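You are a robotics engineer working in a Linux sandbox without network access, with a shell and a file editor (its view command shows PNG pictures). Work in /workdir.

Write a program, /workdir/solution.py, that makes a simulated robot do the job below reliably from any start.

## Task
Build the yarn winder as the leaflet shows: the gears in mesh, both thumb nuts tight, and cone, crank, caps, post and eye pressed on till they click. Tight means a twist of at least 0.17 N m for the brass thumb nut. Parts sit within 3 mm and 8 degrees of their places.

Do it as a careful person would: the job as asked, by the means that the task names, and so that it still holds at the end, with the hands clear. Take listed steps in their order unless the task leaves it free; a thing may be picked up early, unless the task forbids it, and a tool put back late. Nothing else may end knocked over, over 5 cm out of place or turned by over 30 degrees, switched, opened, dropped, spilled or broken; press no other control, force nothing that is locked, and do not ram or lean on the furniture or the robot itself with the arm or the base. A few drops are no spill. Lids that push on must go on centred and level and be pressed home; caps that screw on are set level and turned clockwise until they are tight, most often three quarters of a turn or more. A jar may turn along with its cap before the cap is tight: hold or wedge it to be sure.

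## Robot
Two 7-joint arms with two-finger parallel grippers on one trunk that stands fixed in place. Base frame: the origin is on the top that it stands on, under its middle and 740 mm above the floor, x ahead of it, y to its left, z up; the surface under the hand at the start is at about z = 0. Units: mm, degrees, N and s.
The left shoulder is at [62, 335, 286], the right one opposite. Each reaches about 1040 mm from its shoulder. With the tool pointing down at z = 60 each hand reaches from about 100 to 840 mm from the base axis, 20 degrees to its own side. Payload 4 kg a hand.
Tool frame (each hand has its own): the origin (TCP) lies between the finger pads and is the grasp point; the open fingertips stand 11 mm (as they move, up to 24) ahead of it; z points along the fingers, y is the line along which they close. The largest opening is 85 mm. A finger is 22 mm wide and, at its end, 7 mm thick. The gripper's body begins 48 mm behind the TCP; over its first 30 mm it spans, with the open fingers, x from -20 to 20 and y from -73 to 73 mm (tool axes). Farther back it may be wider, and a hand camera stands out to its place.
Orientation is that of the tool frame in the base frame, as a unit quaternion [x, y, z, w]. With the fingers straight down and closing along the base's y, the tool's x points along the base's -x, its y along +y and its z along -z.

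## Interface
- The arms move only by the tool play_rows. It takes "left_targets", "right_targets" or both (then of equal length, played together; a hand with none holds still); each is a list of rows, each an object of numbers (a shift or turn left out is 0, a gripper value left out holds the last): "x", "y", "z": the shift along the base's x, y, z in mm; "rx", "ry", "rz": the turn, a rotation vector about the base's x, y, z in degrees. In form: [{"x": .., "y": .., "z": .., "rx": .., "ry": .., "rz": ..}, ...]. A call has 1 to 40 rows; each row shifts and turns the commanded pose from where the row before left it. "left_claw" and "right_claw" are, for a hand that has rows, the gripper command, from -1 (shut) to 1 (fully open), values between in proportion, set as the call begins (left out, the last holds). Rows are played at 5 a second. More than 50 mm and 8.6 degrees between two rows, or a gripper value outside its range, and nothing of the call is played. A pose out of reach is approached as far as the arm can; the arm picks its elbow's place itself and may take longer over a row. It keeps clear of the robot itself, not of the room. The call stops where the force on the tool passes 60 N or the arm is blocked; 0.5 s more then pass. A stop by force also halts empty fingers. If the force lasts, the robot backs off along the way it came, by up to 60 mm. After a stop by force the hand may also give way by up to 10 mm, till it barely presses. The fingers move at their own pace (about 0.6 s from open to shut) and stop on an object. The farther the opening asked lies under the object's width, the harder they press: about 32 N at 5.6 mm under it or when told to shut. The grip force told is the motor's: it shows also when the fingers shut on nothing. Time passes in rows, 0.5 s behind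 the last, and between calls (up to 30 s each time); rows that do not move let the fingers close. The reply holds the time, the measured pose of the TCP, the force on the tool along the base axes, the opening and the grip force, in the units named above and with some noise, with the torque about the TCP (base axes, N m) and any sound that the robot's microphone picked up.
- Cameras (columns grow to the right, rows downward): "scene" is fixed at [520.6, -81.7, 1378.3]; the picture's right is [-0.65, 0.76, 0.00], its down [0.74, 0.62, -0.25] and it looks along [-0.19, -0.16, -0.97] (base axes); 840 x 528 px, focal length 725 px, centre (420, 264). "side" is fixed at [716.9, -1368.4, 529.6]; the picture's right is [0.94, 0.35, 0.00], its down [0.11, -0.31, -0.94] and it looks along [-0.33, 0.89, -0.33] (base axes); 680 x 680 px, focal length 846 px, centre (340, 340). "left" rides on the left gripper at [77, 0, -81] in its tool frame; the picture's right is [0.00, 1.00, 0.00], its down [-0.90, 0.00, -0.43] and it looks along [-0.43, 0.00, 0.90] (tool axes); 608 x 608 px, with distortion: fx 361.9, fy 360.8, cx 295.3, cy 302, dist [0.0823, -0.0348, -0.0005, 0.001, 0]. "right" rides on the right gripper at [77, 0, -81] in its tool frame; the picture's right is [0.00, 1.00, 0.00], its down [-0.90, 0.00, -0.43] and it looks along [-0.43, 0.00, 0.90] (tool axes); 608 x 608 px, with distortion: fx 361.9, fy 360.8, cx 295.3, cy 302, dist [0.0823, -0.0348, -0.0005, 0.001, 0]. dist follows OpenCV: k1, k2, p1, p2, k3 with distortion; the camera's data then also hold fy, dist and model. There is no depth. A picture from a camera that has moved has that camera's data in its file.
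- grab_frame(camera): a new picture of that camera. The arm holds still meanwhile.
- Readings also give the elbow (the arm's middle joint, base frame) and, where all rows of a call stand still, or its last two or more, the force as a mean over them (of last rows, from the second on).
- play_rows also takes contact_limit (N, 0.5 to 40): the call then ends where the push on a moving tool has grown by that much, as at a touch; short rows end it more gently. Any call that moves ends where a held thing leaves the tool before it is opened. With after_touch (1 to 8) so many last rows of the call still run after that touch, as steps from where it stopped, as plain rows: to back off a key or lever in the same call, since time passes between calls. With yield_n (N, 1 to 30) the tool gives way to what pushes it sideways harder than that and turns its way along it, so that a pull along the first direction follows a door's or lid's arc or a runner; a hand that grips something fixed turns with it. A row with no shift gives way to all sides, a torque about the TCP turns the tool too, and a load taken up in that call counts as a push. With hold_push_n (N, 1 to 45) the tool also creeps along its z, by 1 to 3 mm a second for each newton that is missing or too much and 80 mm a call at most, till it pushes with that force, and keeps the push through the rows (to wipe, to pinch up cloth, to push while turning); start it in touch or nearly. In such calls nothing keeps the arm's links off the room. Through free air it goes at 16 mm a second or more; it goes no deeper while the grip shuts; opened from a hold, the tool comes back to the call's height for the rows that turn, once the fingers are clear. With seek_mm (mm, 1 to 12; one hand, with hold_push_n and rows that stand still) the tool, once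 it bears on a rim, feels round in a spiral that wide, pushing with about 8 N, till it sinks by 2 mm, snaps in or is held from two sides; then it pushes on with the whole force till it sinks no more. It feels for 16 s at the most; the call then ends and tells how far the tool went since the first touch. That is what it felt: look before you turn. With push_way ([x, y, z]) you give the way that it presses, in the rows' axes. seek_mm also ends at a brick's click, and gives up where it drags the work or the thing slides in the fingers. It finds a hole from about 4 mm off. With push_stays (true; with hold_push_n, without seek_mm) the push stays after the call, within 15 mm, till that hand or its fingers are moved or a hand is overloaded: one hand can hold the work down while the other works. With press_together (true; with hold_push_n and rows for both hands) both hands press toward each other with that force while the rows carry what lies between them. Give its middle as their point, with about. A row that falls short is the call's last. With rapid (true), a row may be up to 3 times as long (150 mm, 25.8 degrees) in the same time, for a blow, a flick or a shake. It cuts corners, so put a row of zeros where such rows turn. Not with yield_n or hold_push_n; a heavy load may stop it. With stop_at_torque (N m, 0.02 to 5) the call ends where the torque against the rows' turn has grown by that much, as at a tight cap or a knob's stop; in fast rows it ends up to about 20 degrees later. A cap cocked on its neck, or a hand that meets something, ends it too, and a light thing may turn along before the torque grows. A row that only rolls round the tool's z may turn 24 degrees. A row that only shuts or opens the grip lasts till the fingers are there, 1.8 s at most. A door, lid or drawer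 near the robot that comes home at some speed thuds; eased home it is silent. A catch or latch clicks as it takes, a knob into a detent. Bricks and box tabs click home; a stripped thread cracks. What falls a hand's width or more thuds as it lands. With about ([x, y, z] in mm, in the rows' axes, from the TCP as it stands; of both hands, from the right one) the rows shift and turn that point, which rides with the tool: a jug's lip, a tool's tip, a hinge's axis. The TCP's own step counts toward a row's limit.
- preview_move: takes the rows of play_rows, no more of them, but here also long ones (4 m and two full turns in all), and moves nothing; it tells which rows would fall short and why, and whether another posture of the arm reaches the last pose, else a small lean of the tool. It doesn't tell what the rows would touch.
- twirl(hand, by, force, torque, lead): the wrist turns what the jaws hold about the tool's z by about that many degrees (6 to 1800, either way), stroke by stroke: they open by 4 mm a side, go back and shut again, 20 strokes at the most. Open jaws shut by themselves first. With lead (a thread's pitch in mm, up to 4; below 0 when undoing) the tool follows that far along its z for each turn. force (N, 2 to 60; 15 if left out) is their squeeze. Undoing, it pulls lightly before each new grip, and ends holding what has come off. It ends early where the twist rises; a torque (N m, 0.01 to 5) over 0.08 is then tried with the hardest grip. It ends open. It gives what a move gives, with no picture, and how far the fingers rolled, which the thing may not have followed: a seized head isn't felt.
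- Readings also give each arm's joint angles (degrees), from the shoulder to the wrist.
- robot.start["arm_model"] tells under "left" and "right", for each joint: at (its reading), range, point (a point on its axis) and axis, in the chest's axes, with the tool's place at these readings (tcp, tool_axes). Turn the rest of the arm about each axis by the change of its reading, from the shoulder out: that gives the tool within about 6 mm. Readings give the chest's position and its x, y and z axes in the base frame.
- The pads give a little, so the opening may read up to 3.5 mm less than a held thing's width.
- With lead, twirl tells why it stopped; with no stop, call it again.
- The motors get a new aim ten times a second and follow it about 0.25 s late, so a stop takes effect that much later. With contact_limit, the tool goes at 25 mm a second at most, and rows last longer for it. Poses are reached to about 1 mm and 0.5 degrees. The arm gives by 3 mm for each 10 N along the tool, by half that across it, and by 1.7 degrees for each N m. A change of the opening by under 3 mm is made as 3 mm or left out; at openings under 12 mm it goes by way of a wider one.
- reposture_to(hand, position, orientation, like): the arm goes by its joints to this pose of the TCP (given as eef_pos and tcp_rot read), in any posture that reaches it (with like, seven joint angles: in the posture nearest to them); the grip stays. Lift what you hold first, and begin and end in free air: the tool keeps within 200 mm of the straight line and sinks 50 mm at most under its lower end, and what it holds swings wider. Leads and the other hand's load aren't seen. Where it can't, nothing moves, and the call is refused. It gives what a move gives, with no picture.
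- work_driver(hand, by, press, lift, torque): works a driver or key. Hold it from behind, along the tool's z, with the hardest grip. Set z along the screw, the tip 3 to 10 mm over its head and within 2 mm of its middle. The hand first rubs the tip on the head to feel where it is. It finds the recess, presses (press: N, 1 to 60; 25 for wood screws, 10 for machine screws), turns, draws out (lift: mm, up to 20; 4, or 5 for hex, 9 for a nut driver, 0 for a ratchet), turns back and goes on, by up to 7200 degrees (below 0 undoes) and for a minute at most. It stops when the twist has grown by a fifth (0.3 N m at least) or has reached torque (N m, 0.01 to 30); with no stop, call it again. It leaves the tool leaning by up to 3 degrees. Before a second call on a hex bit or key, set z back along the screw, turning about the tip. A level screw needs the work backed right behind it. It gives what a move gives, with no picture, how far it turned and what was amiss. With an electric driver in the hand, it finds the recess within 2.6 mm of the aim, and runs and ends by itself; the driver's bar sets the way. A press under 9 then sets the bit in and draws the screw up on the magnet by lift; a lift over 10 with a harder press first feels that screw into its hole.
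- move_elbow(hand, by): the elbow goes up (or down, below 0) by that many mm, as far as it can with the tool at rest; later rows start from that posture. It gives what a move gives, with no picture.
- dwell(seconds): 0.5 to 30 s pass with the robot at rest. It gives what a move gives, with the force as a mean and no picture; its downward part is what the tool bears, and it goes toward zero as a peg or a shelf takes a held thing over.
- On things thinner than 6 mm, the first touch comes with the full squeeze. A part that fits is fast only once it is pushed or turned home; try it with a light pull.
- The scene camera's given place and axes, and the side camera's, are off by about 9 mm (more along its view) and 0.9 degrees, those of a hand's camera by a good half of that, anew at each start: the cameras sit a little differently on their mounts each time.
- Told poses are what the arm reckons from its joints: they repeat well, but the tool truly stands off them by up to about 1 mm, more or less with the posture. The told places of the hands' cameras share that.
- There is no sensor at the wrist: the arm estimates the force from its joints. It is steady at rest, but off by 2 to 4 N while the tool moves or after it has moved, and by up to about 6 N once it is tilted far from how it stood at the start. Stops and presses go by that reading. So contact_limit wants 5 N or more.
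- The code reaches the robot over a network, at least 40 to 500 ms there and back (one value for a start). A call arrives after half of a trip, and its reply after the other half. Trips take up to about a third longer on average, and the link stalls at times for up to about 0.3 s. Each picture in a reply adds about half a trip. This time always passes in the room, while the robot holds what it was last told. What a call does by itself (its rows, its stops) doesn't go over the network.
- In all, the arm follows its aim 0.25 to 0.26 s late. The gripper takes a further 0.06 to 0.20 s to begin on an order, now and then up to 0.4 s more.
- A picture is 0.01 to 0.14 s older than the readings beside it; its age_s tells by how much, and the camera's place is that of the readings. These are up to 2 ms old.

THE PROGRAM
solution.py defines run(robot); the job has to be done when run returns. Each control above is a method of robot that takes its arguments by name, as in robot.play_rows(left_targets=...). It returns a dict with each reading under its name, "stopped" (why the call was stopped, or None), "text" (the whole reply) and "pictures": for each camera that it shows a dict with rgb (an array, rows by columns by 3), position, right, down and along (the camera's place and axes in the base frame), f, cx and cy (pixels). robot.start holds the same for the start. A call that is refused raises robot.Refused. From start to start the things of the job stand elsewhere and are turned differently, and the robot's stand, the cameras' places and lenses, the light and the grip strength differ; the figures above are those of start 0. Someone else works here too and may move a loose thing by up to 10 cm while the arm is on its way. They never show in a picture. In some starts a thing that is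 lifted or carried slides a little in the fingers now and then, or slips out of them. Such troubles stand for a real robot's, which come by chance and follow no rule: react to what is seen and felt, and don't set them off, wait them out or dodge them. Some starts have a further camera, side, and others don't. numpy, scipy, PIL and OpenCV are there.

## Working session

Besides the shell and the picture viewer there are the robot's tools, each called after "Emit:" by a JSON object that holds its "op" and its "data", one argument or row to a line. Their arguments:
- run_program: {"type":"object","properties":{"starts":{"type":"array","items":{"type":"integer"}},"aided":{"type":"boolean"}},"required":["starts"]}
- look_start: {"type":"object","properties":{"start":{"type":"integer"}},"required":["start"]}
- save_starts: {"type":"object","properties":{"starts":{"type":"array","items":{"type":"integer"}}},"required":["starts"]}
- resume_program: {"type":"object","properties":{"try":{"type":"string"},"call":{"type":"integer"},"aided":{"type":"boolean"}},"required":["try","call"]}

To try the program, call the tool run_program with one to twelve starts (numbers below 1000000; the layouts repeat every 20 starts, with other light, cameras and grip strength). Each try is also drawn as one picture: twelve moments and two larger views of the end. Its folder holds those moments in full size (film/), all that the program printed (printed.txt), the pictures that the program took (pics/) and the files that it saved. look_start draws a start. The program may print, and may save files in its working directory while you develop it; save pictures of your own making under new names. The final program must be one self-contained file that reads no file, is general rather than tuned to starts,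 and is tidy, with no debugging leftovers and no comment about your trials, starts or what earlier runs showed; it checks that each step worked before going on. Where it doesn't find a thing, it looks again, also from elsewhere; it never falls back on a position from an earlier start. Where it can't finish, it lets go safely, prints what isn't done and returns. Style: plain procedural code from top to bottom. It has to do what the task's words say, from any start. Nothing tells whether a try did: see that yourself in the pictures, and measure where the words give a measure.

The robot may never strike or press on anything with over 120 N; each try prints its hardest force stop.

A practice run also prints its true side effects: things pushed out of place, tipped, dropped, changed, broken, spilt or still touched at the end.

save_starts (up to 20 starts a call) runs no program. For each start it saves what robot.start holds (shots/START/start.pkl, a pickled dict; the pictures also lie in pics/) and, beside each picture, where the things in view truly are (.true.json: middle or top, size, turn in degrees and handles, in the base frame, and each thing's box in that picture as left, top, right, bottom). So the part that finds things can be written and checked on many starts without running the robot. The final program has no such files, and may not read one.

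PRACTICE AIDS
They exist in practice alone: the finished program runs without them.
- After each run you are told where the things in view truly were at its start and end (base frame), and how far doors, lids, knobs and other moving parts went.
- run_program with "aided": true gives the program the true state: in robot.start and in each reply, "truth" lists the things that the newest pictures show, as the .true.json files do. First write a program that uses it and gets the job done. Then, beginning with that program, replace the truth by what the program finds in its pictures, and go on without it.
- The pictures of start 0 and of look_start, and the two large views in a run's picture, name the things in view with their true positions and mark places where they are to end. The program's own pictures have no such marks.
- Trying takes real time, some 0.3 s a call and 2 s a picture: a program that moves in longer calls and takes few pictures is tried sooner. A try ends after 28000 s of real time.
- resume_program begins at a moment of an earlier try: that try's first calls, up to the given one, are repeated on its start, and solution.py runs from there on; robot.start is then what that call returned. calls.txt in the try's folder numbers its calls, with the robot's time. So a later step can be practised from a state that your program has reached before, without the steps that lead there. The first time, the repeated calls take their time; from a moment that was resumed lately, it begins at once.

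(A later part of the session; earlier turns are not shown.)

```bash
cd /workdir; python3 sm.py 029 200 600 | grep -v "posture\|search views" | awk '/029_start57/{f=1} /029_start66/{f=0} f' | cut -c1-220 | head -130
```

```text
== 029_start57 [1907s c583 p138] END real 2412 cpu 514 | pinion: dropped / first nut: dropped / Stopped: the nut was not found. Not done: second nut, platter, cone, green cap, crank, grip, end cap, post, eye
  pinion p23: DROP pinion 20 29 (-21.7,-36.1,71.1) yaw 136.3 lean 1.1
  pinion p23: SETBACK dropped
  pinion p27: examined pinion [192. 68. 46.] promise 0.90 (191.8,67.3,13.8) yaw -5.0 lean 0.0 score 0.50 colour 0.67 even 1 certainty 13.8
  pinion p27: truth ('blue pinion', 0, array([0.2, 1.7, 0.7])) at [-21.7 -28.2 46.6]
  double gear p31: detour double gear left 30 (183,340,-0) yaw -45 lean 0 to (110,-129,0) yaw -60 lean 0
  first nut p49: DROP nut 19 19 (-62.4,-0.4,79.8) yaw -23.8 lean 0.4
  first nut p49: SETBACK dropped
  first nut p53: examined nut [220. 106. 61.] promise 0.32 (268.5,149.9,122.2) yaw -163.6 lean 87.5 score 0.23 colour -0.67 even 0 certainty 0.0
  first nut p63: examined nut [220. -48. 61.] promise 0.10 (155.4,-114.6,114.0) yaw -9.1 lean 71.2 score 0.22 colour -0.97 even 0 certainty 0.0
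  first nut p69: examined nut [220. 106. 61.] promise 0.32 (167.8,162.3,128.7) yaw -164.9 lean 75.8 score 0.13 colour -0.95 even 0 certainty -0.0
  first nut p72: examined nut [220. -48. 61.] promise 0.10 (164.3,-121.5,121.0) yaw -153.4 lean 101.5 score 0.20 colour -0.99 even 0 certainty 0.0
  first nut p85: examined nut [220. 106. 61.] promise 0.32 (267.7,157.1,109.2) yaw -2.4 lean 32.2 score 0.23 colour -0.68 even 0 certainty 0.0
  first nut p88: examined nut [220. -48. 61.] promise 0.10 (145.3,-104.6,128.9) yaw 96.7 lean 103.4 score 0.15 colour -1.00 even 0 certainty 0.0
== 029_start64 [3870s c1015 p290] END real 5761 cpu 2202 | green cap: the green cap lay where no grip was possible / green cap: the green cap lay where no grip was possible / Stopped: the green cap could not be built in.
  first bush p15: DROP bush 21 21 (-30.6,-0.6,57.6) yaw -59.4 lean 0.5
  first bush p15: SETBACK dropped
  first bush p19: examined bush [ 391. -181. 22.] promise 0.47 (379.2,-176.5,24.0) yaw -15.3 lean 98.2 score 0.62 colour 0.29 even 1 certainty 8.1
  first bush p19: truth ('brass bush', 98, array([-0. , 0. , -0.1])) at [-24.5 20.1 22.7]
  first bush p19: detour bush right -60 (379,-176,24) yaw -15 lean 98 to (386,-3,0) yaw 120 lean 0
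  pinion p31: DROP pinion 12 16 (-71.2,-3.3,95.0) yaw -179.2 lean 0.9
  pinion p31: SETBACK dropped
  pinion p35: examined pinion [369. -84. 13.] promise 0.60 (352.8,-107.9,34.3) yaw -33.4 lean 117.7 score 0.57 colour 0.69 even 0 certainty 14.3
  pinion p35: truth ('blue pinion', 117, array([-1.7, 0.9, -0.2])) at [-120.7 -3.6 19.8]
  pinion p35: detour pinion right -75 (352,-107,34) yaw -33 lean 117 to (386,46,0) yaw 0 lean 0
  drive gear p43: detour drive gear right 15 (183,-530,-0) yaw -36 lean 0 to (411,71,0) yaw 80 lean 0
  drive gear p46: DROP drive gear 18 18 (49.7,-0.7,58.8) yaw -180.0 lean 0.2
  drive gear p46: SETBACK dropped
  drive gear p50: examined drive gear [ 363. -257. 47.] promise 0.39 (370.3,-253.9,16.5) yaw -92.2 lean 0.0 score 0.59 colour 0.80 even 1 certainty 28.6
  drive gear p50: truth ('green drive gear', 0, array([-0.3, -0.1, 1. ])) at [50. 0.3 49.6]
  bridge p60: DROP bridge 2 6 (8.5,62.6,65.6) yaw 0.7 lean 1.0
  bridge p60: SETBACK dropped
  bridge p64: examined bridge [ 436. -218. 4.] promise 0.39 (435.5,-218.2,0.0) yaw -89.0 lean 0.0 score 0.89 colour 0.44 even 1 certainty 14.6
  bridge p64: truth ('grey bridge plate', 0, array([-0.5, 0.2, 0. ])) at [14. 64.9 4.6]
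  bridge p64: SETBACK the bridge lay where no grip was possible
  bridge p68: examined bridge [ 435. -127. 4.] promise 0.44 (434.2,-127.5,0.0) yaw -88.9 lean 0.0 score 0.85 colour 0.53 even 1 certainty 16.4
  bridge p68: truth ('grey bridge plate', 0, array([-0.2, -0.5, 0. ])) at [-76.7 63.2 4.6]
  bridge p68: detour bridge left 0 (434,-127,0) yaw -88 lean 0 to (437,145,0) yaw 100 lean 0
  second nut p76: detour nut right 30 (158,-411,0) yaw 0 lean 0 to (386,-3,0) yaw 80 lean 0
  platter p82: DROP platter 11 11 (-31.5,0.7,96.2) yaw 59.8 lean 0.1
  platter p82: SETBACK dropped
  platter p86: examined platter [ 370. -171. 67.] promise 0.64 (369.4,-169.9,87.6) yaw -90.8 lean 164.3 score 0.80 colour 0.39 even 0 certainty 10.7
  platter p86: truth ('blue platter', 16, array([-1. , 4.5, 15.3])) at [-30.1 -0.4 75.3]
  platter p86: detour platter right -150 (369,-169,87) yaw -90 lean 164 to (286,-3,27) yaw 50 lean 90
  platter p88: detour platter right -45 (286,-3,27) yaw 50 lean 90 to (286,-3,0) yaw -40 lean 0
  platter p89: SETBACK the grip on the platter failed
  platter p89: detour platter right -60 (283,-5,27) yaw 52 lean 90 to (286,-3,0) yaw -20 lean 0
  platter p90: detour platter right -60 (289,1,27) yaw 49 lean 90 to (286,-3,0) yaw -20 lean 0
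  platter p91: SETBACK the grip on the platter failed
  platter p91: detour platter right 60 (289,1,27) yaw 50 lean 90 to (286,-3,0) yaw 0 lean 0
  platter p92: SETBACK the grip on the platter failed
  platter p92: detour platter right -60 (288,0,27) yaw 50 lean 90 to (286,-3,0) yaw -20 lean 0
  platter p95: look platter [ 6.3 -7.7 0. 0. 0. 0. ] fit 0.62 share 1.01 score 0.19
  platter p95: SETBACK a part is not where it was
  platter p99: examined platter [290. -6. 13.] promise 1.18 (290.3,-5.8,26.8) yaw 65.1 lean 180.0 score 0.87 colour 0.80 even 1 certainty 19.5
  platter p99: truth ('blue platter', 180, array([-0.3, -0.2, 0.6])) at [-196.8 -82. 14. ]
  platter p99: detour platter right -150 (290,-5,26) yaw 65 lean 180 to (286,-3,27) yaw -130 lean 90
  platter p101: detour platter right -45 (286,-3,27) yaw -130 lean 90 to (286,-3,0) yaw -80 lean 0
  platter p106: check platter [0. 0. 2. 0. 0. 0.] 0.46 [([72.0, 99.0], -99.0, 0)]
  cone p106: detour cone left 90 (130,45,20) yaw -88 lean 95 to (261,-28,20) yaw 31 lean 95
  cone p108: detour cone left 45 (261,-28,20) yaw 31 lean 95 to (261,-28,0) yaw 20 lean 0
  cone p110: in hand cone [1.1 1.3 0.3 0. 0. 1.3] 0.37 USED [ 2.6 1.4 1.4 -0.1 0.3 1.2] 0.70
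  cone p111: look cone [-18.3 6.6 -0. 0. 0. 0. ] fit 0.00 share 1.01 score 0.11
  cone p111: SETBACK a part is not where it was
  cone p115: examined cone [202. 13. 39.] promise 0.62 (203.3,11.2,0.0) yaw 0.0 lean 0.0 score 0.54 colour 0.62 even 1 certainty 7.2
  cone p115: truth ('white yarn cone', 0, array([-2.3, 0.8, 0.1])) at [-212.7 -168.3 39.4]
  cone p116: DROP cone 9 14 (-88.3,-32.8,105.4) yaw 24.6 lean 0.7
  cone p116: SETBACK dropped
  cone p120: examined cone [280. -81. 17.] promise 0.88 (308.9,-106.1,20.9) yaw 140.2 lean 95.7 score 0.82 colour 0.78 even 1 certainty 13.6
  cone p120: truth ('white yarn cone', 96, array([-0.2, 0.4, -0.1])) at [-120.9 -91.5 17.6]
  cone p120: detour cone right -60 (308,-106,20) yaw 140 lean 95 to (311,-3,0) yaw -20 lean 0
  green cap p126: DROP green cap 20 22 (-34.2,1.2,176.7) yaw 0.6 lean 0.1
  green cap p126: SETBACK dropped
  green cap p130: examined green cap [ 370. -172. 159.] promise 0.32 (328.0,-220.7,15.5) yaw 179.4 lean 98.0 score 0.47 colour -0.54 even 0 certainty 0.5
  green cap p130: truth [] at [ 18. -48.5 15.2]
  green cap p143: examined green cap [ 370. -172. 159.] promise 0.32 (328.9,-219.2,16.1) yaw -90.3 lean 91.6 score 0.58 colour -0.51 even 0 certainty 0.7
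  green cap p143: truth [] at [ 16.6 -47.7 16.5]
  green cap p156: examined green cap [ 370. -172. 159.] promise 0.32 (370.2,-172.2,153.0) yaw -93.5 lean 179.5 score 0.76 colour -1.00 even 0 certainty 1.7
  green cap p156: truth [] at [-30.9 0.2 146.6]
  green cap p156: SETBACK the green cap lay where no grip was possible
  green cap p160: examined green cap [ 370. -172. 159.] promise 0.32 (370.3,-172.1,153.2) yaw -95.7 lean 179.7 score 0.77 colour -1.00 even 0 certainty 1.7
  green cap p160: truth [] at [-31. 0.3 146.8]
  green cap p165: SETBACK the green cap lay where no grip was possible
  green cap p169: examined green cap [ 370. -172. 159.] promise 0.32 (370.3,-172.1,152.8) yaw -93.6 lean 179.6 score 0.76 colour -1.00 even 0 certainty 1.7
  green cap p169: truth [] at [-31. 0.2 146.3]
  green cap p174: SETBACK the green cap lay where no grip was possible
  green cap p178: examined green cap [ 370. -172. 159.] promise 0.32 (370.2,-172.1,153.1) yaw 107.6 lean 179.9 score 0.78 colour -1.00 even 0 certainty 1.8
  green cap p178: truth [] at [-31. 0.2 146.7]
  green cap p183: SETBACK the green cap lay where no grip was possible
  green cap p187: examined green cap [ 370. -172. 159.] promise 0.32 (370.2,-172.2,152.8) yaw -89.9 lean 179.6 score 0.76 colour -1.00 even 0 certainty 1.8
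  green cap p187: truth [] at [-30.9 0.1 146.4]
  green cap p192: SETBACK the green cap lay where no grip was possible
  green cap p196: examined green cap [ 370. -172. 159.] promise 0.32 (370.3,-172.3,153.4) yaw -94.0 lean 179.6 score 0.77 colour -1.00 even 0 certainty 1.8
  green cap p196: truth [] at [-30.8 0.3 147. ]
  green cap p201: SETBACK the green cap lay where no grip was possible
  green cap p205: examined green cap [ 370. -172. 159.] promise 0.32 (370.1,-172.2,153.3) yaw -94.0 lean 179.8 score 0.79 colour -1.00 even 0 certainty 1.8
  green cap p205: truth [] at [-30.9 0.1 146.9]
  green cap p210: SETBACK the green cap lay where no grip was possible
  green cap p214: examined green cap [ 370. -172. 159.] promise 0.32 (370.2,-172.2,152.8) yaw -93.5 lean 179.5 score 0.78 colour -1.00 even 0 certainty 1.8
  green cap p214: truth [] at [-30.9 0.1 146.4]
  green cap p219: SETBACK the green cap lay where no grip was possible
  green cap p223: examined green cap [ 370. -172. 159.] promise 0.32 (370.1,-172.1,153.1) yaw -61.4 lean 179.6 score 0.76 colour -1.00 even 0 certainty 1.8
  green cap p223: truth [] at [-31. 0.1 146.7]
  green cap p228: SETBACK the green cap lay where no grip was possible
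  green cap p232: examined green cap [ 370. -172. 159.] promise 0.32 (370.2,-172.1,153.2) yaw -72.5 lean 179.3 score 0.76 colour -1.00 even 0 certainty 1.8
  green cap p232: truth [] at [-31. 0.1 146.7]
  green cap p237: SETBACK the green cap lay where no grip was possible
  green cap p241: examined green cap [ 370. -172. 159.] promise 0.32 (328.8,-218.5,18.2) yaw -90.6 lean 91.9 score 0.60 colour -0.51 even 0 certainty 0.8
  green cap p241: truth [] at [ 15.8 -47.8 18.5]
  green cap p254: examined green cap [ 370. -172. 159.] promise 0.32 (370.3,-172.3,152.9) yaw -93.7 lean 179.4 score 0.76 colour -1.00 even 0 certainty 1.7
  green cap p254: truth [] at [-30.7 0.2 146.5]
  green cap p254: SETBACK the green cap lay where no grip was possible
  green cap p258: examined green cap [ 370. -172. 159.] promise 0.32 (370.2,-172.2,152.8) yaw -93.5 lean 179.7 score 0.77 colour -1.00 even 0 certainty 1.8
  green cap p258: truth [] at [-30.9 0.1 146.4]
  green cap p263: SETBACK the green cap lay where no grip was possible
  green cap p267: examined green cap [ 370. -172. 159.] promise 0.32 (370.2,-172.4,152.9) yaw -93.4 lean 179.4 score 0.73 colour -1.00 even 0 certainty 1.6
  green cap p267: truth [] at [-30.8 0.1 146.5]
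  green cap p272: SETBACK the green cap lay where no grip was possible
  green cap p276: examined green cap [ 370. -172. 159.] promise 0.32 (370.3,-172.1,153.1) yaw -116.6 lean 179.4 score 0.78 colour -1.00 even 0 certainty 1.7
  green cap p276: truth [] at [-31. 0.2 146.7]
  green cap p281: SETBACK the green cap lay where no grip was possible
  green cap p285: examined green cap [ 370. -172. 159.] promise 0.32 (370.2,-172.1,153.1) yaw -94.0 lean 179.4 score 0.78 colour -1.00 even 0 certainty 1.8
  green cap p285: truth [] at [-31.1 0. 146.7]
  green cap p290: SETBACK the green cap lay where no grip was possible
```

```bash
cd /workdir && ls runs/029_start64/film runs/029_start57/film; grep "search" runs/029_start64/log.txt | awk -F'search' '{print $2}' | tail -n +8 | head -40 | tr '\n' ';'; python3 - <<'E'
import cv2,glob,numpy as np
a=[cv2.imread(sorted(glob.glob(f'/workdir/runs/029_start{n}/film/*'))[-1]) for n in (64,57)]
print([x.shape for x in a])
E
```

```text
runs/029_start57/film:
00_0s.png
01_52s.png
02_145s.png
03_202s.png
04_285s.png
05_428s.png
06_670s.png
07_939s.png
08_1159s.png
09_1358s.png
10_1681s.png
11_1907s.png

runs/029_start64/film:
00_0s.png
01_61s.png
02_203s.png
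03_334s.png
04_523s.png
05_839s.png
06_1278s.png
07_1585s.png
08_1961s.png
09_2499s.png
10_3298s.png
11_3870s.png
 7 ['post'] [622. 195.   6.] [('post', 0.09)]; 0 ['bush'] [ 370. -179.    6.]; 0 ['pinion'] [ 371. -129.    6.]; 0 ['drive gear'] [ 370. -254.    6.]; 0 ['bridge'] [ 445. -204.    6.]; 0 ['bridge'] [ 446. -129.    6.]; 0 ['platter'] [ 370. -179.    6.]; 0 ['platter'] [296.  -3.   6.]; 0 ['cone'] [271. -28.   6.]; 0 ['cone'] [ 346. -104.    6.]; 0 ['green cap'] [ 370. -179.    6.]; 1 ['green cap'] [ 371. -154.    6.]; 2 ['green cap'] [ 620. -180.    6.]; 3 ['green cap'] [ 219. -428.    6.]; 4 ['green cap'] [272. 147.   6.]; 5 ['green cap'] [ 621. -105.    6.]; 6 ['green cap'] [ 620. -305.    6.]; 7 ['green cap'] [  45. -277.    6.]; 8 ['green cap'] [ 620. -230.    6.]; 9 ['green cap'] [621. -80.   6.]; 10 ['green cap'] [ 620. -330.    6.]; 11 ['green cap'] [21. 23.  6.]; 12 ['green cap'] [ 621. -130.    6.]; 13 ['green cap'] [ 418. -629.    6.]; 14 ['green cap'] [  70. -352.    6.]; 15 ['green cap'] [ 620. -305.    6.]; 16 ['green cap'] [ 621. -130.    6.]; 17 ['green cap'] [398. 246.   6.]; 18 ['green cap'] [ 620. -330.    6.]; 19 ['green cap'] [ -4. -27.   6.]; 20 ['green cap'] [ 621. -130.    6.]; 0 ['green cap'] [ 370. -179.    6.]; 1 ['green cap'] [ 370. -179.    6.]; 2 ['green cap'] [ 620. -180.    6.]; 3 ['green cap'] [ 344. -504.    6.]; 4 ['green cap'] [422. 171.   6.]; 5 ['green cap'] [ 620. -280.    6.]; 0 ['green cap'] [ 370. -179.    6.]; 1 ['green cap'] [ 370. -179.    6.]; 2 ['green cap'] [ 620. -180.    6.];[(400, 640, 3), (400, 640, 3)]
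```

View /workdir/runs/029_start64/film.png

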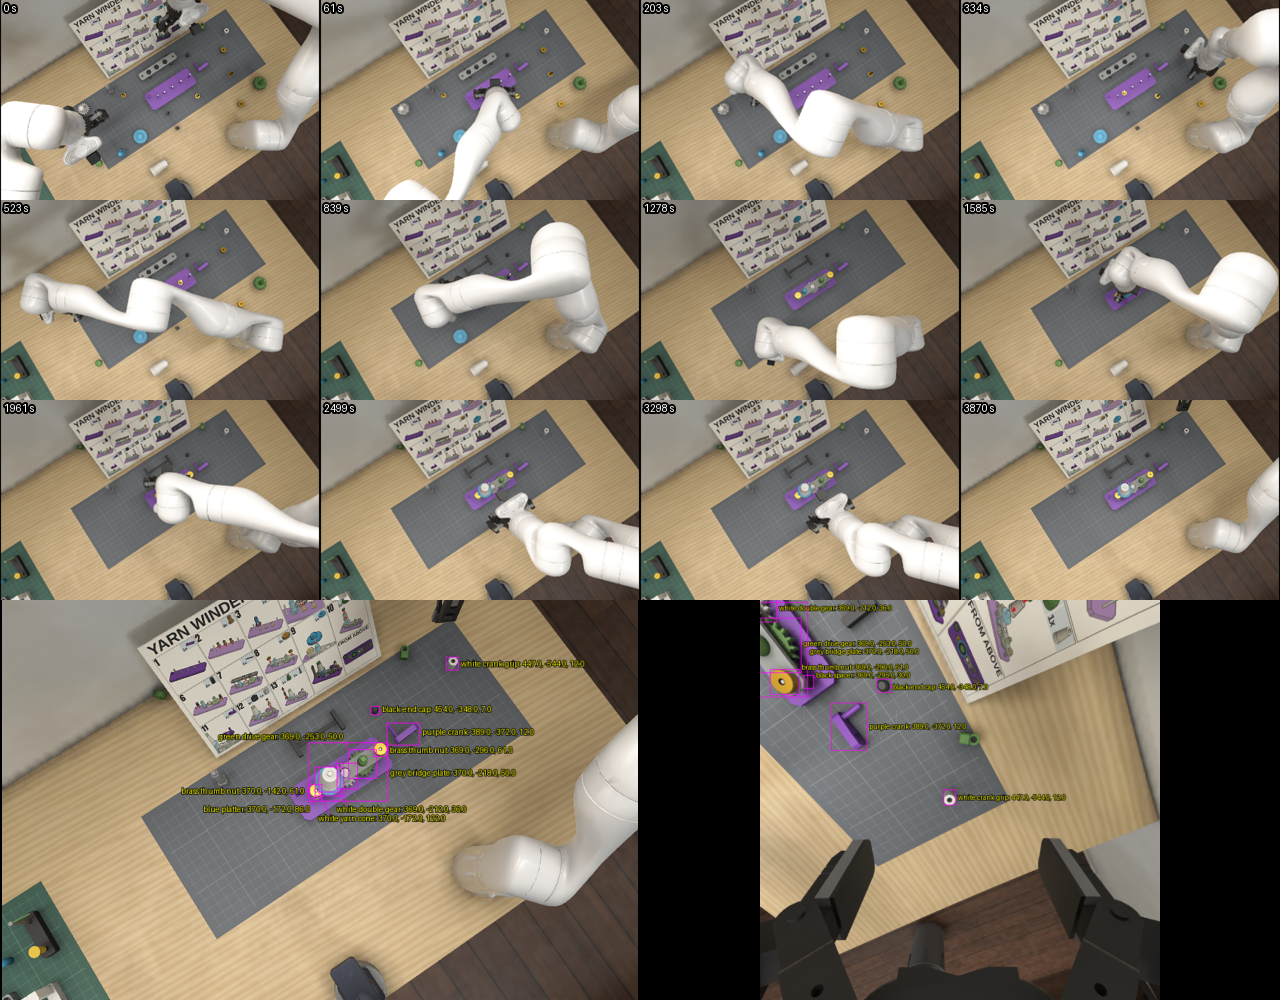

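View /workdir/runs/029_start57/film.png

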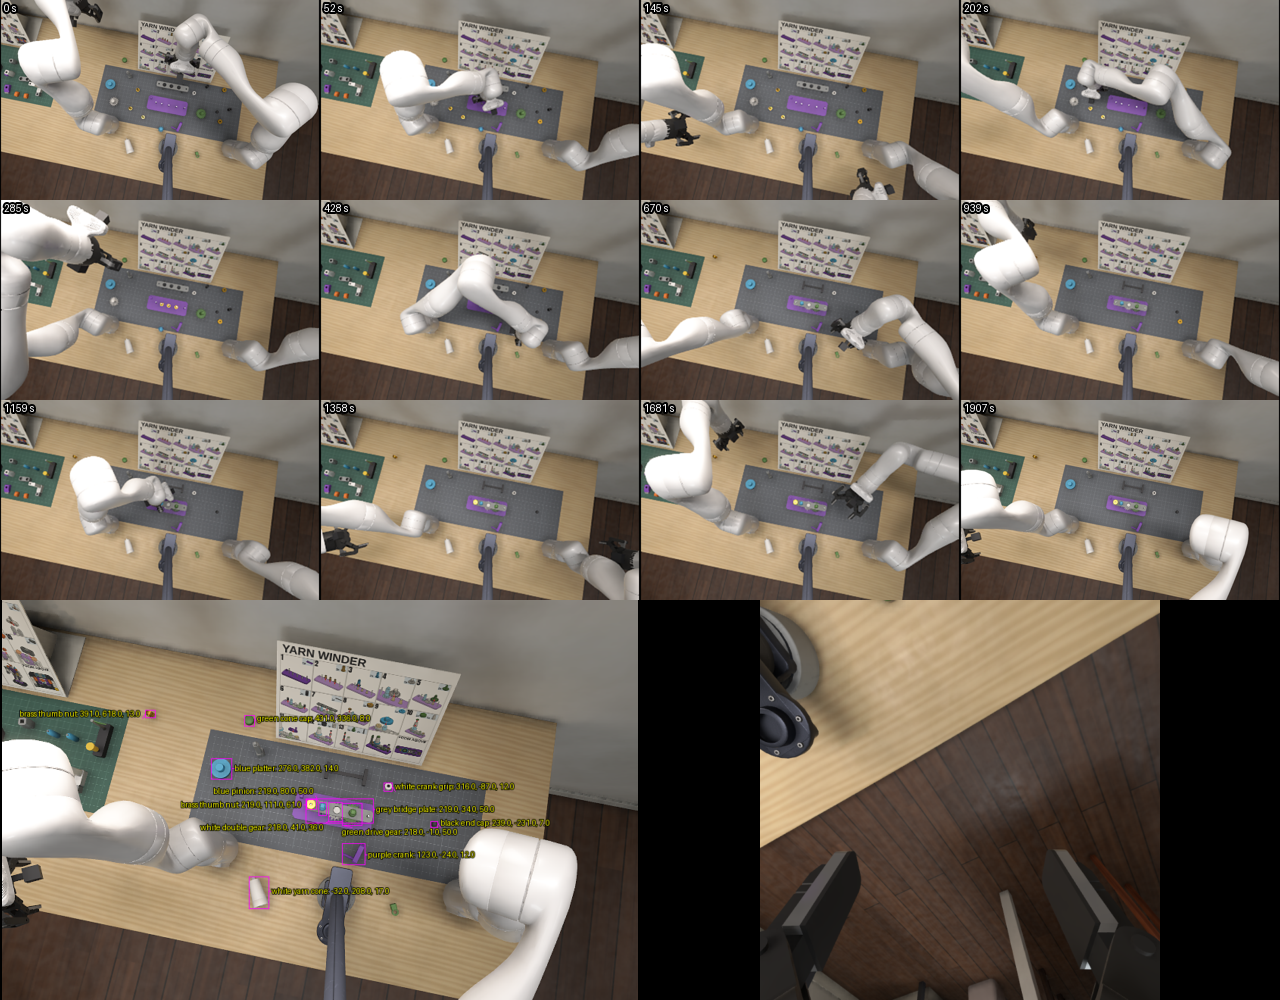

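```bash
cd /workdir && python3 sm.py 029 200 600 | grep -v "posture\|search views" | awk '/029_start66/{f=1} f' | cut -c1-200 | grep -v "SETBACK dropped" | head -110; cat smp.py t58.py
```

```text
== 029_start66 [2332s c748 p138] END real 3238 cpu 661 | end cap: dropped / eye: dropped / The yarn winder is built.
  third bush p26: detour bush right 30 (82,-216,-0) yaw 0 lean 0 to (360,97,0) yaw -160 lean 0
  double gear p35: DROP double gear 16 27 (-75.4,-44.2,83.5) yaw -119.2 lean 9.2
  double gear p40: examined double gear [254. -77. 17.] promise 0.28 (259.8,-80.3,7.7) yaw 76.9 lean 17.1 score 0.51 colour 0.79 even 0 certainty 30.9
  double gear p40: truth ('white double gear', 17, array([-0.4, -0.7, -0.4])) at [-74.1 -65.6 26. ]
  double gear p40: detour double gear right 15 (259,-80,7) yaw 76 lean 17 to (335,147,0) yaw 80 lean 0
  double gear p41: SETBACK the grip on the double gear failed
  double gear p41: detour double gear right -15 (259,-80,7) yaw 76 lean 17 to (335,147,0) yaw 60 lean 0
  double gear p42: look double gear [-1.2 4.2 -0. 0. -0. -1.5] fit 0.02 share 0.83 score 0.10
  double gear p42: SETBACK a part is not where it was
  double gear p46: examined double gear [188. -27. 19.] promise 0.37 (187.6,-26.0,0.2) yaw -168.2 lean 0.4 score 0.51 colour 0.84 even 0 certainty 32.9
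  double gear p46: truth ('white double gear', 0, array([-0.6, -0.8, 0.3])) at [-128.3 -132.3 19.4]
  double gear p48: twist 6 [ 0.6 -0.7 7.2 -0.3 -0.1 6.2]
  double gear p48: twist -6 [ 0.9 -0.7 6.5 -0.2 -0.4 -5.7]
  double gear p48: twist 12 [ 0. -0.3 6.5 0.1 0.3 11.5]
  double gear p48: twist -12 [ 1.1 -0. 6.4 -0.4 -0.5 -11.8]
  double gear p48: twist 18 [-0.3 1.2 6.2 0.2 0.5 17.9]
  drive gear p51: twist 6 [0.2 0.1 6.9 0. 0.1 5.9]
  drive gear p51: twist -6 [-0.4 0.5 4.7 0.1 -0.3 -6.1]
  first spacer p53: DROP spacer 12 16 (-26.7,-16.6,112.7) yaw 18.7 lean 0.4
  first spacer p53: SOUND heard: thud
  first spacer p57: examined spacer [191. -53. 8.] promise 0.67 (205.2,-61.0,7.9) yaw -32.0 lean 90.0 score 0.63 colour 0.80 even 1 certainty 9.2
  first spacer p57: truth ('black spacer', 90, array([-0.6, -1.5, 0.1])) at [-102.2 -128.1 8.6]
  first spacer p57: detour spacer right 15 (248,-467,-0) yaw 0 lean 0 to (360,97,0) yaw 60 lean 0
  second spacer p62: detour spacer right 60 (205,-61,7) yaw -32 lean 90 to (360,97,0) yaw 120 lean 0
  first nut p71: DROP nut 33 33 (-61.6,-0.9,80.0) yaw -39.3 lean 0.4
  first nut p74: refused it found no way there; nothing moved
  first nut p75: examined nut [321. -94. 61.] promise 1.12 (319.2,-94.1,58.5) yaw -91.7 lean 0.0 score 0.75 colour 0.66 even 1 certainty 20.6
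  first nut p75: truth ('brass thumb nut', 0, array([-0.2, 0.1, 1.5])) at [-61.8 -0.2 66.2]
  first nut p77: in hand nut [-0.1 0.1 -0. 0. -0. -0. ] 0.43 USED [ 0.1 0.1 0.8 0. 3.7 -0.5] 0.72
  cone p84: detour cone left 120 (409,-15,20) yaw 17 lean 95 to (335,47,20) yaw 137 lean 95
  cone p86: detour cone right -75 (335,47,20) yaw 137 lean 95 to (210,22,0) yaw 0 lean 0
  green cap p92: DROP green cap 28 36 (-25.3,-40.7,174.8) yaw -73.2 lean 1.2
  green cap p92: SOUND heard: thud
  green cap p96: examined green cap [ 40. -125. 7.] promise 0.60 (40.0,-125.0,0.4) yaw 0.0 lean 0.0 score 0.84 colour 0.36 even 1 certainty 14.6
  green cap p96: truth [] at [ -15.9 -277.2 8.1]
  green cap p98: in hand green cap [-2.7 0.8 -0. 0. 0. 0. ] 0.38 USED [-3.8 0.9 1.6 -0. 0.2 0.1] 0.71
  crank p99: detour crank right -45 (402,-380,13) yaw -1 lean 90 to (210,47,0) yaw -100 lean 0
  grip p106: DROP grip 7 12 (67.9,-29.8,130.8) yaw 137.6 lean 0.7
  grip p106: SOUND heard: thud
  grip p110: examined grip [ 202. -246. 12.] promise 0.54 (201.9,-246.4,0.0) yaw 0.0 lean 0.0 score 0.77 colour 0.67 even 1 certainty 14.5
  grip p110: truth ('white crank grip', 0, array([ 0.1, -0.6, 0. ])) at [ 99.6 -110.1 12.7]
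  end cap p114: DROP end cap 15 15 (83.6,-1.8,129.7) yaw 164.9 lean 0.4
  end cap p118: examined end cap [ 311. -234. 115.] promise 0.32 (310.6,-236.9,109.7) yaw 179.8 lean 1.9 score 0.70 colour 0.01 even 0 certainty 6.0
  end cap p118: truth ('black end cap', 1, array([-0.6, 0.2, -0.1])) at [ 87.3 -2.3 116.8]
  end cap p121: check end cap [ 0. 0. -2.6 0. 0. 0. ] 0.21 [([108.0, 122.0], 118.0, 2)]
  eye p124: detour eye right 105 (284,-295,7) yaw 4 lean 90 to (235,22,7) yaw 104 lean 90
  eye p126: detour eye right 75 (235,22,7) yaw 104 lean 90 to (235,22,0) yaw 20 lean 0
  eye p129: DROP eye 8 10 (-104.2,11.3,129.4) yaw 172.1 lean 0.3
  eye p129: SOUND heard: thud
  eye p133: examined eye [374. 38. 9.] promise 0.89 (389.5,42.0,7.9) yaw -76.9 lean 86.0 score 0.68 colour 0.60 even 1 certainty 15.4
  eye p133: truth [] at [-190.9 51.3 9.7]
  eye p133: detour eye right -75 (389,42,7) yaw -76 lean 86 to (235,22,0) yaw -80 lean 0
== 029_start71 [2136s c778 p149] END real 3212 cpu 896 | end cap: dropped / eye: dropped / The yarn winder is built.
  first bush p14: DROP bush 9 13 (14.2,28.0,59.0) yaw 112.1 lean 0.5
  first bush p18: examined bush [ 497. -293. 27.] promise 0.90 (497.5,-293.9,13.5) yaw 0.0 lean 0.0 score 0.58 colour 0.20 even 1 certainty 8.5
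  first bush p18: truth ('brass bush', 0, array([-1.5, -0.1, 1.1])) at [ 4.8 22.9 27.3]
  first bush p20: in hand bush [-0.6 0. -0. 0. -0. -0. ] 0.27 USED [ 3.2 -0.7 -1.6 -0.2 7.4 2.5] 0.38
  pinion p29: detour pinion right 15 (258,-331,0) yaw 48 lean 0 to (433,-419,0) yaw 20 lean 0
  double gear p34: detour double gear right 30 (209,-376,0) yaw 43 lean 0 to (520,-509,0) yaw 40 lean 0
  double gear p37: DROP double gear 6 13 (93.7,-44.6,58.3) yaw 132.9 lean 0.2
  double gear p42: examined double gear [ 499. -401. 19.] promise 0.30 (502.1,-403.3,9.9) yaw -128.2 lean 21.8 score 0.39 colour 0.78 even 0 certainty 20.1
  double gear p42: truth ('white double gear', 22, array([-1.1, 0.1, -0. ])) at [ 86.2 -55. 27.4]
  double gear p42: detour double gear right -15 (502,-403,9) yaw -128 lean 21 to (520,-509,0) yaw -20 lean 0
  drive gear p48: detour drive gear right -15 (708,-654,0) yaw -86 lean 0 to (520,-509,0) yaw -80 lean 0
  drive gear p49: detour drive gear right -15 (711,-656,0) yaw -6 lean 0 to (520,-509,0) yaw 0 lean 0
  second spacer p59: in hand spacer [-0.2 -0.4 -0. 0. 0. 0. ] 0.26 loose 0.35
  bridge p61: DROP bridge 2 6 (18.3,64.8,76.7) yaw -1.9 lean 0.2
  bridge p65: examined bridge [ 539. -282. 4.] promise 0.54 (539.3,-283.1,0.3) yaw -47.4 lean 0.0 score 0.75 colour 0.34 even 1 certainty 10.5
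  bridge p65: truth ('grey bridge plate', 0, array([-1.3, 0.1, -0.3])) at [26.2 58.9 4.6]
  bridge p65: SETBACK the bridge lay where no grip was possible
  bridge p69: examined bridge [ 572. -319. 4.] promise 0.58 (572.4,-319.8,0.0) yaw -47.9 lean 0.0 score 0.71 colour 0.38 even 1 certainty 10.9
  bridge p69: truth ('grey bridge plate', 0, array([-0.4, -0.2, 0. ])) at [75.6 57. 4.4]
  bridge p69: detour bridge right 0 (572,-319,0) yaw -47 lean 0 to (396,-524,0) yaw -20 lean 0
  platter p80: detour platter right 15 (160,-109,0) yaw 0 lean 0 to (437,-136,0) yaw -60 lean 0
  cone p85: detour cone right 75 (271,16,21) yaw -66 lean 95 to (298,-28,0) yaw 100 lean 0
  cone p88: DROP cone 20 28 (-103.2,38.1,84.6) yaw -6.7 lean 0.5
  cone p92: examined cone [ 504. -150. 17.] promise 0.75 (474.6,-175.9,21.3) yaw 43.4 lean 95.7 score 0.69 colour 0.76 even 1 certainty 11.2
  cone p92: truth ('white yarn cone', 96, array([-0.7, -0.7, -0.4])) at [-95.5 126.9 17.8]
  cone p92: detour cone right -105 (474,-175,21) yaw 43 lean 95 to (298,-28,20) yaw 23 lean 95
  cone p94: detour cone right 75 (298,-28,20) yaw 23 lean 95 to (298,-28,0) yaw 100 lean 0
  green cap p100: DROP green cap 9 14 (-103.3,12.7,148.9) yaw 55.3 lean 0.8
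  green cap p100: SOUND heard: thud
  green cap p104: examined green cap [ 332. -239. 7.] promise 1.08 (332.0,-241.0,0.0) yaw 0.0 lean 0.0 score 0.67 colour 0.67 even 1 certainty 14.3
  green cap p104: truth [] at [-146.8 -60.8 7.4]
  green cap p106: in hand green cap [ 0.2 -0.2 0. -0. 0. 0. ] 0.35 USED [-1.1 -0.6 1.8 -0. 0.6 0.2] 0.61
  crank p107: detour crank right -45 (749,-526,13) yaw -68 lean 90 to (280,-10,0) yaw -160 lean 0
  crank p110: DROP crank 20 27 (-10.2,36.3,194.7) yaw -18.3 lean 0.7
  crank p114: examined crank [ 550. -289. 22.] promise 0.86 (536.3,-283.3,0.1) yaw -19.7 lean 0.0 score 0.54 colour 0.59 even 1 certainty 9.7
  crank p114: truth ('purple crank', 0, array([-1.4, -0.6, 0.5])) at [38.2 64.6 22.9]
  crank p114: detour crank right 0 (536,-283,0) yaw -19 lean 0 to (280,-10,0) yaw -20 lean 0
  crank p119: check crank [0. 0. 2. 0. 0. 1.6] 0.53 [([73.0, 118.0], -45.0, 0)]
  end cap p124: DROP end cap 8 10 (86.5,2.6,131.3) yaw 30.0 lean 0.3
  end cap p124: SOUND heard: thud
  end cap p128: examined end cap [ 599. -425. 6.] promise 0.61 (600.1,-424.2,0.5) yaw 0.0 lean 0.0 score 0.45 colour 0.75 even 1 certainty 8.2
  end cap p128: truth ('black end cap', 0, array([-1.1, 0.2, 0.1])) at [170.7 5.3 7.3]
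  end cap p130: in hand end cap [-0.5 -0.3 -0. 0. 0. -0. ] 0.28 loose 0.37
  end cap p131: check end cap [ 0. 0. -1.9 0. 0. 0. ] 0.16 [([108.0, 122.0], -14.0, 2)]
  post p132: look post [ 2.7 0.7 -0. 0. 0. -3.5] fit 0.74 share 1.01 score 0.31
  post p133: in hand post [ 1.5 -0.4 0. -0. -0. 0.4] 0.25 loose 0.31
  eye p134: detour eye right 105 (794,-488,7) yaw -153 lean 90 to (420,-118,7) yaw 26 lean 90
  eye p136: detour eye right 75 (420,-118,7) yaw 26 lean 90 to (420,-118,0) yaw 120 lean 0
  eye p139: DROP eye 22 22 (-94.5,21.7,128.3) yaw 0.3 lean 0.3
  eye p143: examined eye [ 395. -248. 23.] promise 0.49 (428.0,-223.9,120.7) yaw 41.9 lean 177.9 score 0.29 colour 0.38 even 0 certainty 2.1
  eye p143: truth [] at [-93.3 22.6 105.2]
  eye p146: examined eye [ 427. -223. 121.] promise 0.32 (427.1,-222.7,107.3) yaw -45.8 lean 0.0 score 0.53 colour 0.23 even 1 certainty 6.9
  eye p146: truth [] at [-94.4 22.4 123.6]
  eye p148: in hand eye [ 0.4 -0.7 0.1 -0. 0. -1.3] 0.39 USED [-1.2 -0.7 2.3 -0. -0.1 -0.2] 0.54
exec(open('off.py').read())
def samples():
    for f in sorted(glob.glob('runs/0*_start*/samples.pkl')):
        for i,s in enumerate(pickle.load(open(f,'rb'))):
            if len(s['close'])<2: continue
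            s['id']=f.split('start')[1].split('/')[0]+'.'+str(i); yield s
def enter(s):
    vars(world).clear(); vars(world).update(mounts=s['mounts'],things=[],built={},room=s['room'],calls=0,shots=[],last_seen=s['at'],odds_of_a_fall=0.9,setbacks=1)
    for k,T,fx in s['things']:
        if k=='blob': continue
        t=add_thing(k,T)
        if k=='base': world.base=world.built['base']=t
        elif fx and k in COLOURS: world.built[k+str(len(world.things))]=t
    return [mkview(d) for d in s['far']],[mkview(d) for d in s['close']]
def crop(im,view,p,half,size=200):
    c=project(view,np.array(p,float)); z=size/2/half
    return cv2.warpAffine(im,np.float32([[z,0,(half-c[0])*z],[0,z,(half-c[1])*z]]),(size,size),flags=cv2.INTER_AREA)
exec(open('smp.py').read())
out=[]
for n,s in enumerate(samples()):
    if n%2!=int(sys.argv[1]) or s['id']=='42.6': continue
    far,close=enter(s); kind=s['kind']
    for v in close: sort_pixels(v,True); blank_out(v,loose_parts())
    look_around=lambda k,p:close
    su=Record(kind=kind,point=np.array(s['truth']['centre'])+(8,-6,3),promise=1); examine(su)
    print(s['id'],kind,s['truth']['tilt'],'lean %.0f d %.1f cert %.1f'%(lean(su.T),norm(apply(su.T,SHAPES[kind].middle)-s['truth']['centre']),su.certainty),end=' | ',flush=True)
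    out.append((s['id'],kind,su.T,s['things']))
pickle.dump(out,open(f'v/fits{sys.argv[1]}.pkl','wb'))
```

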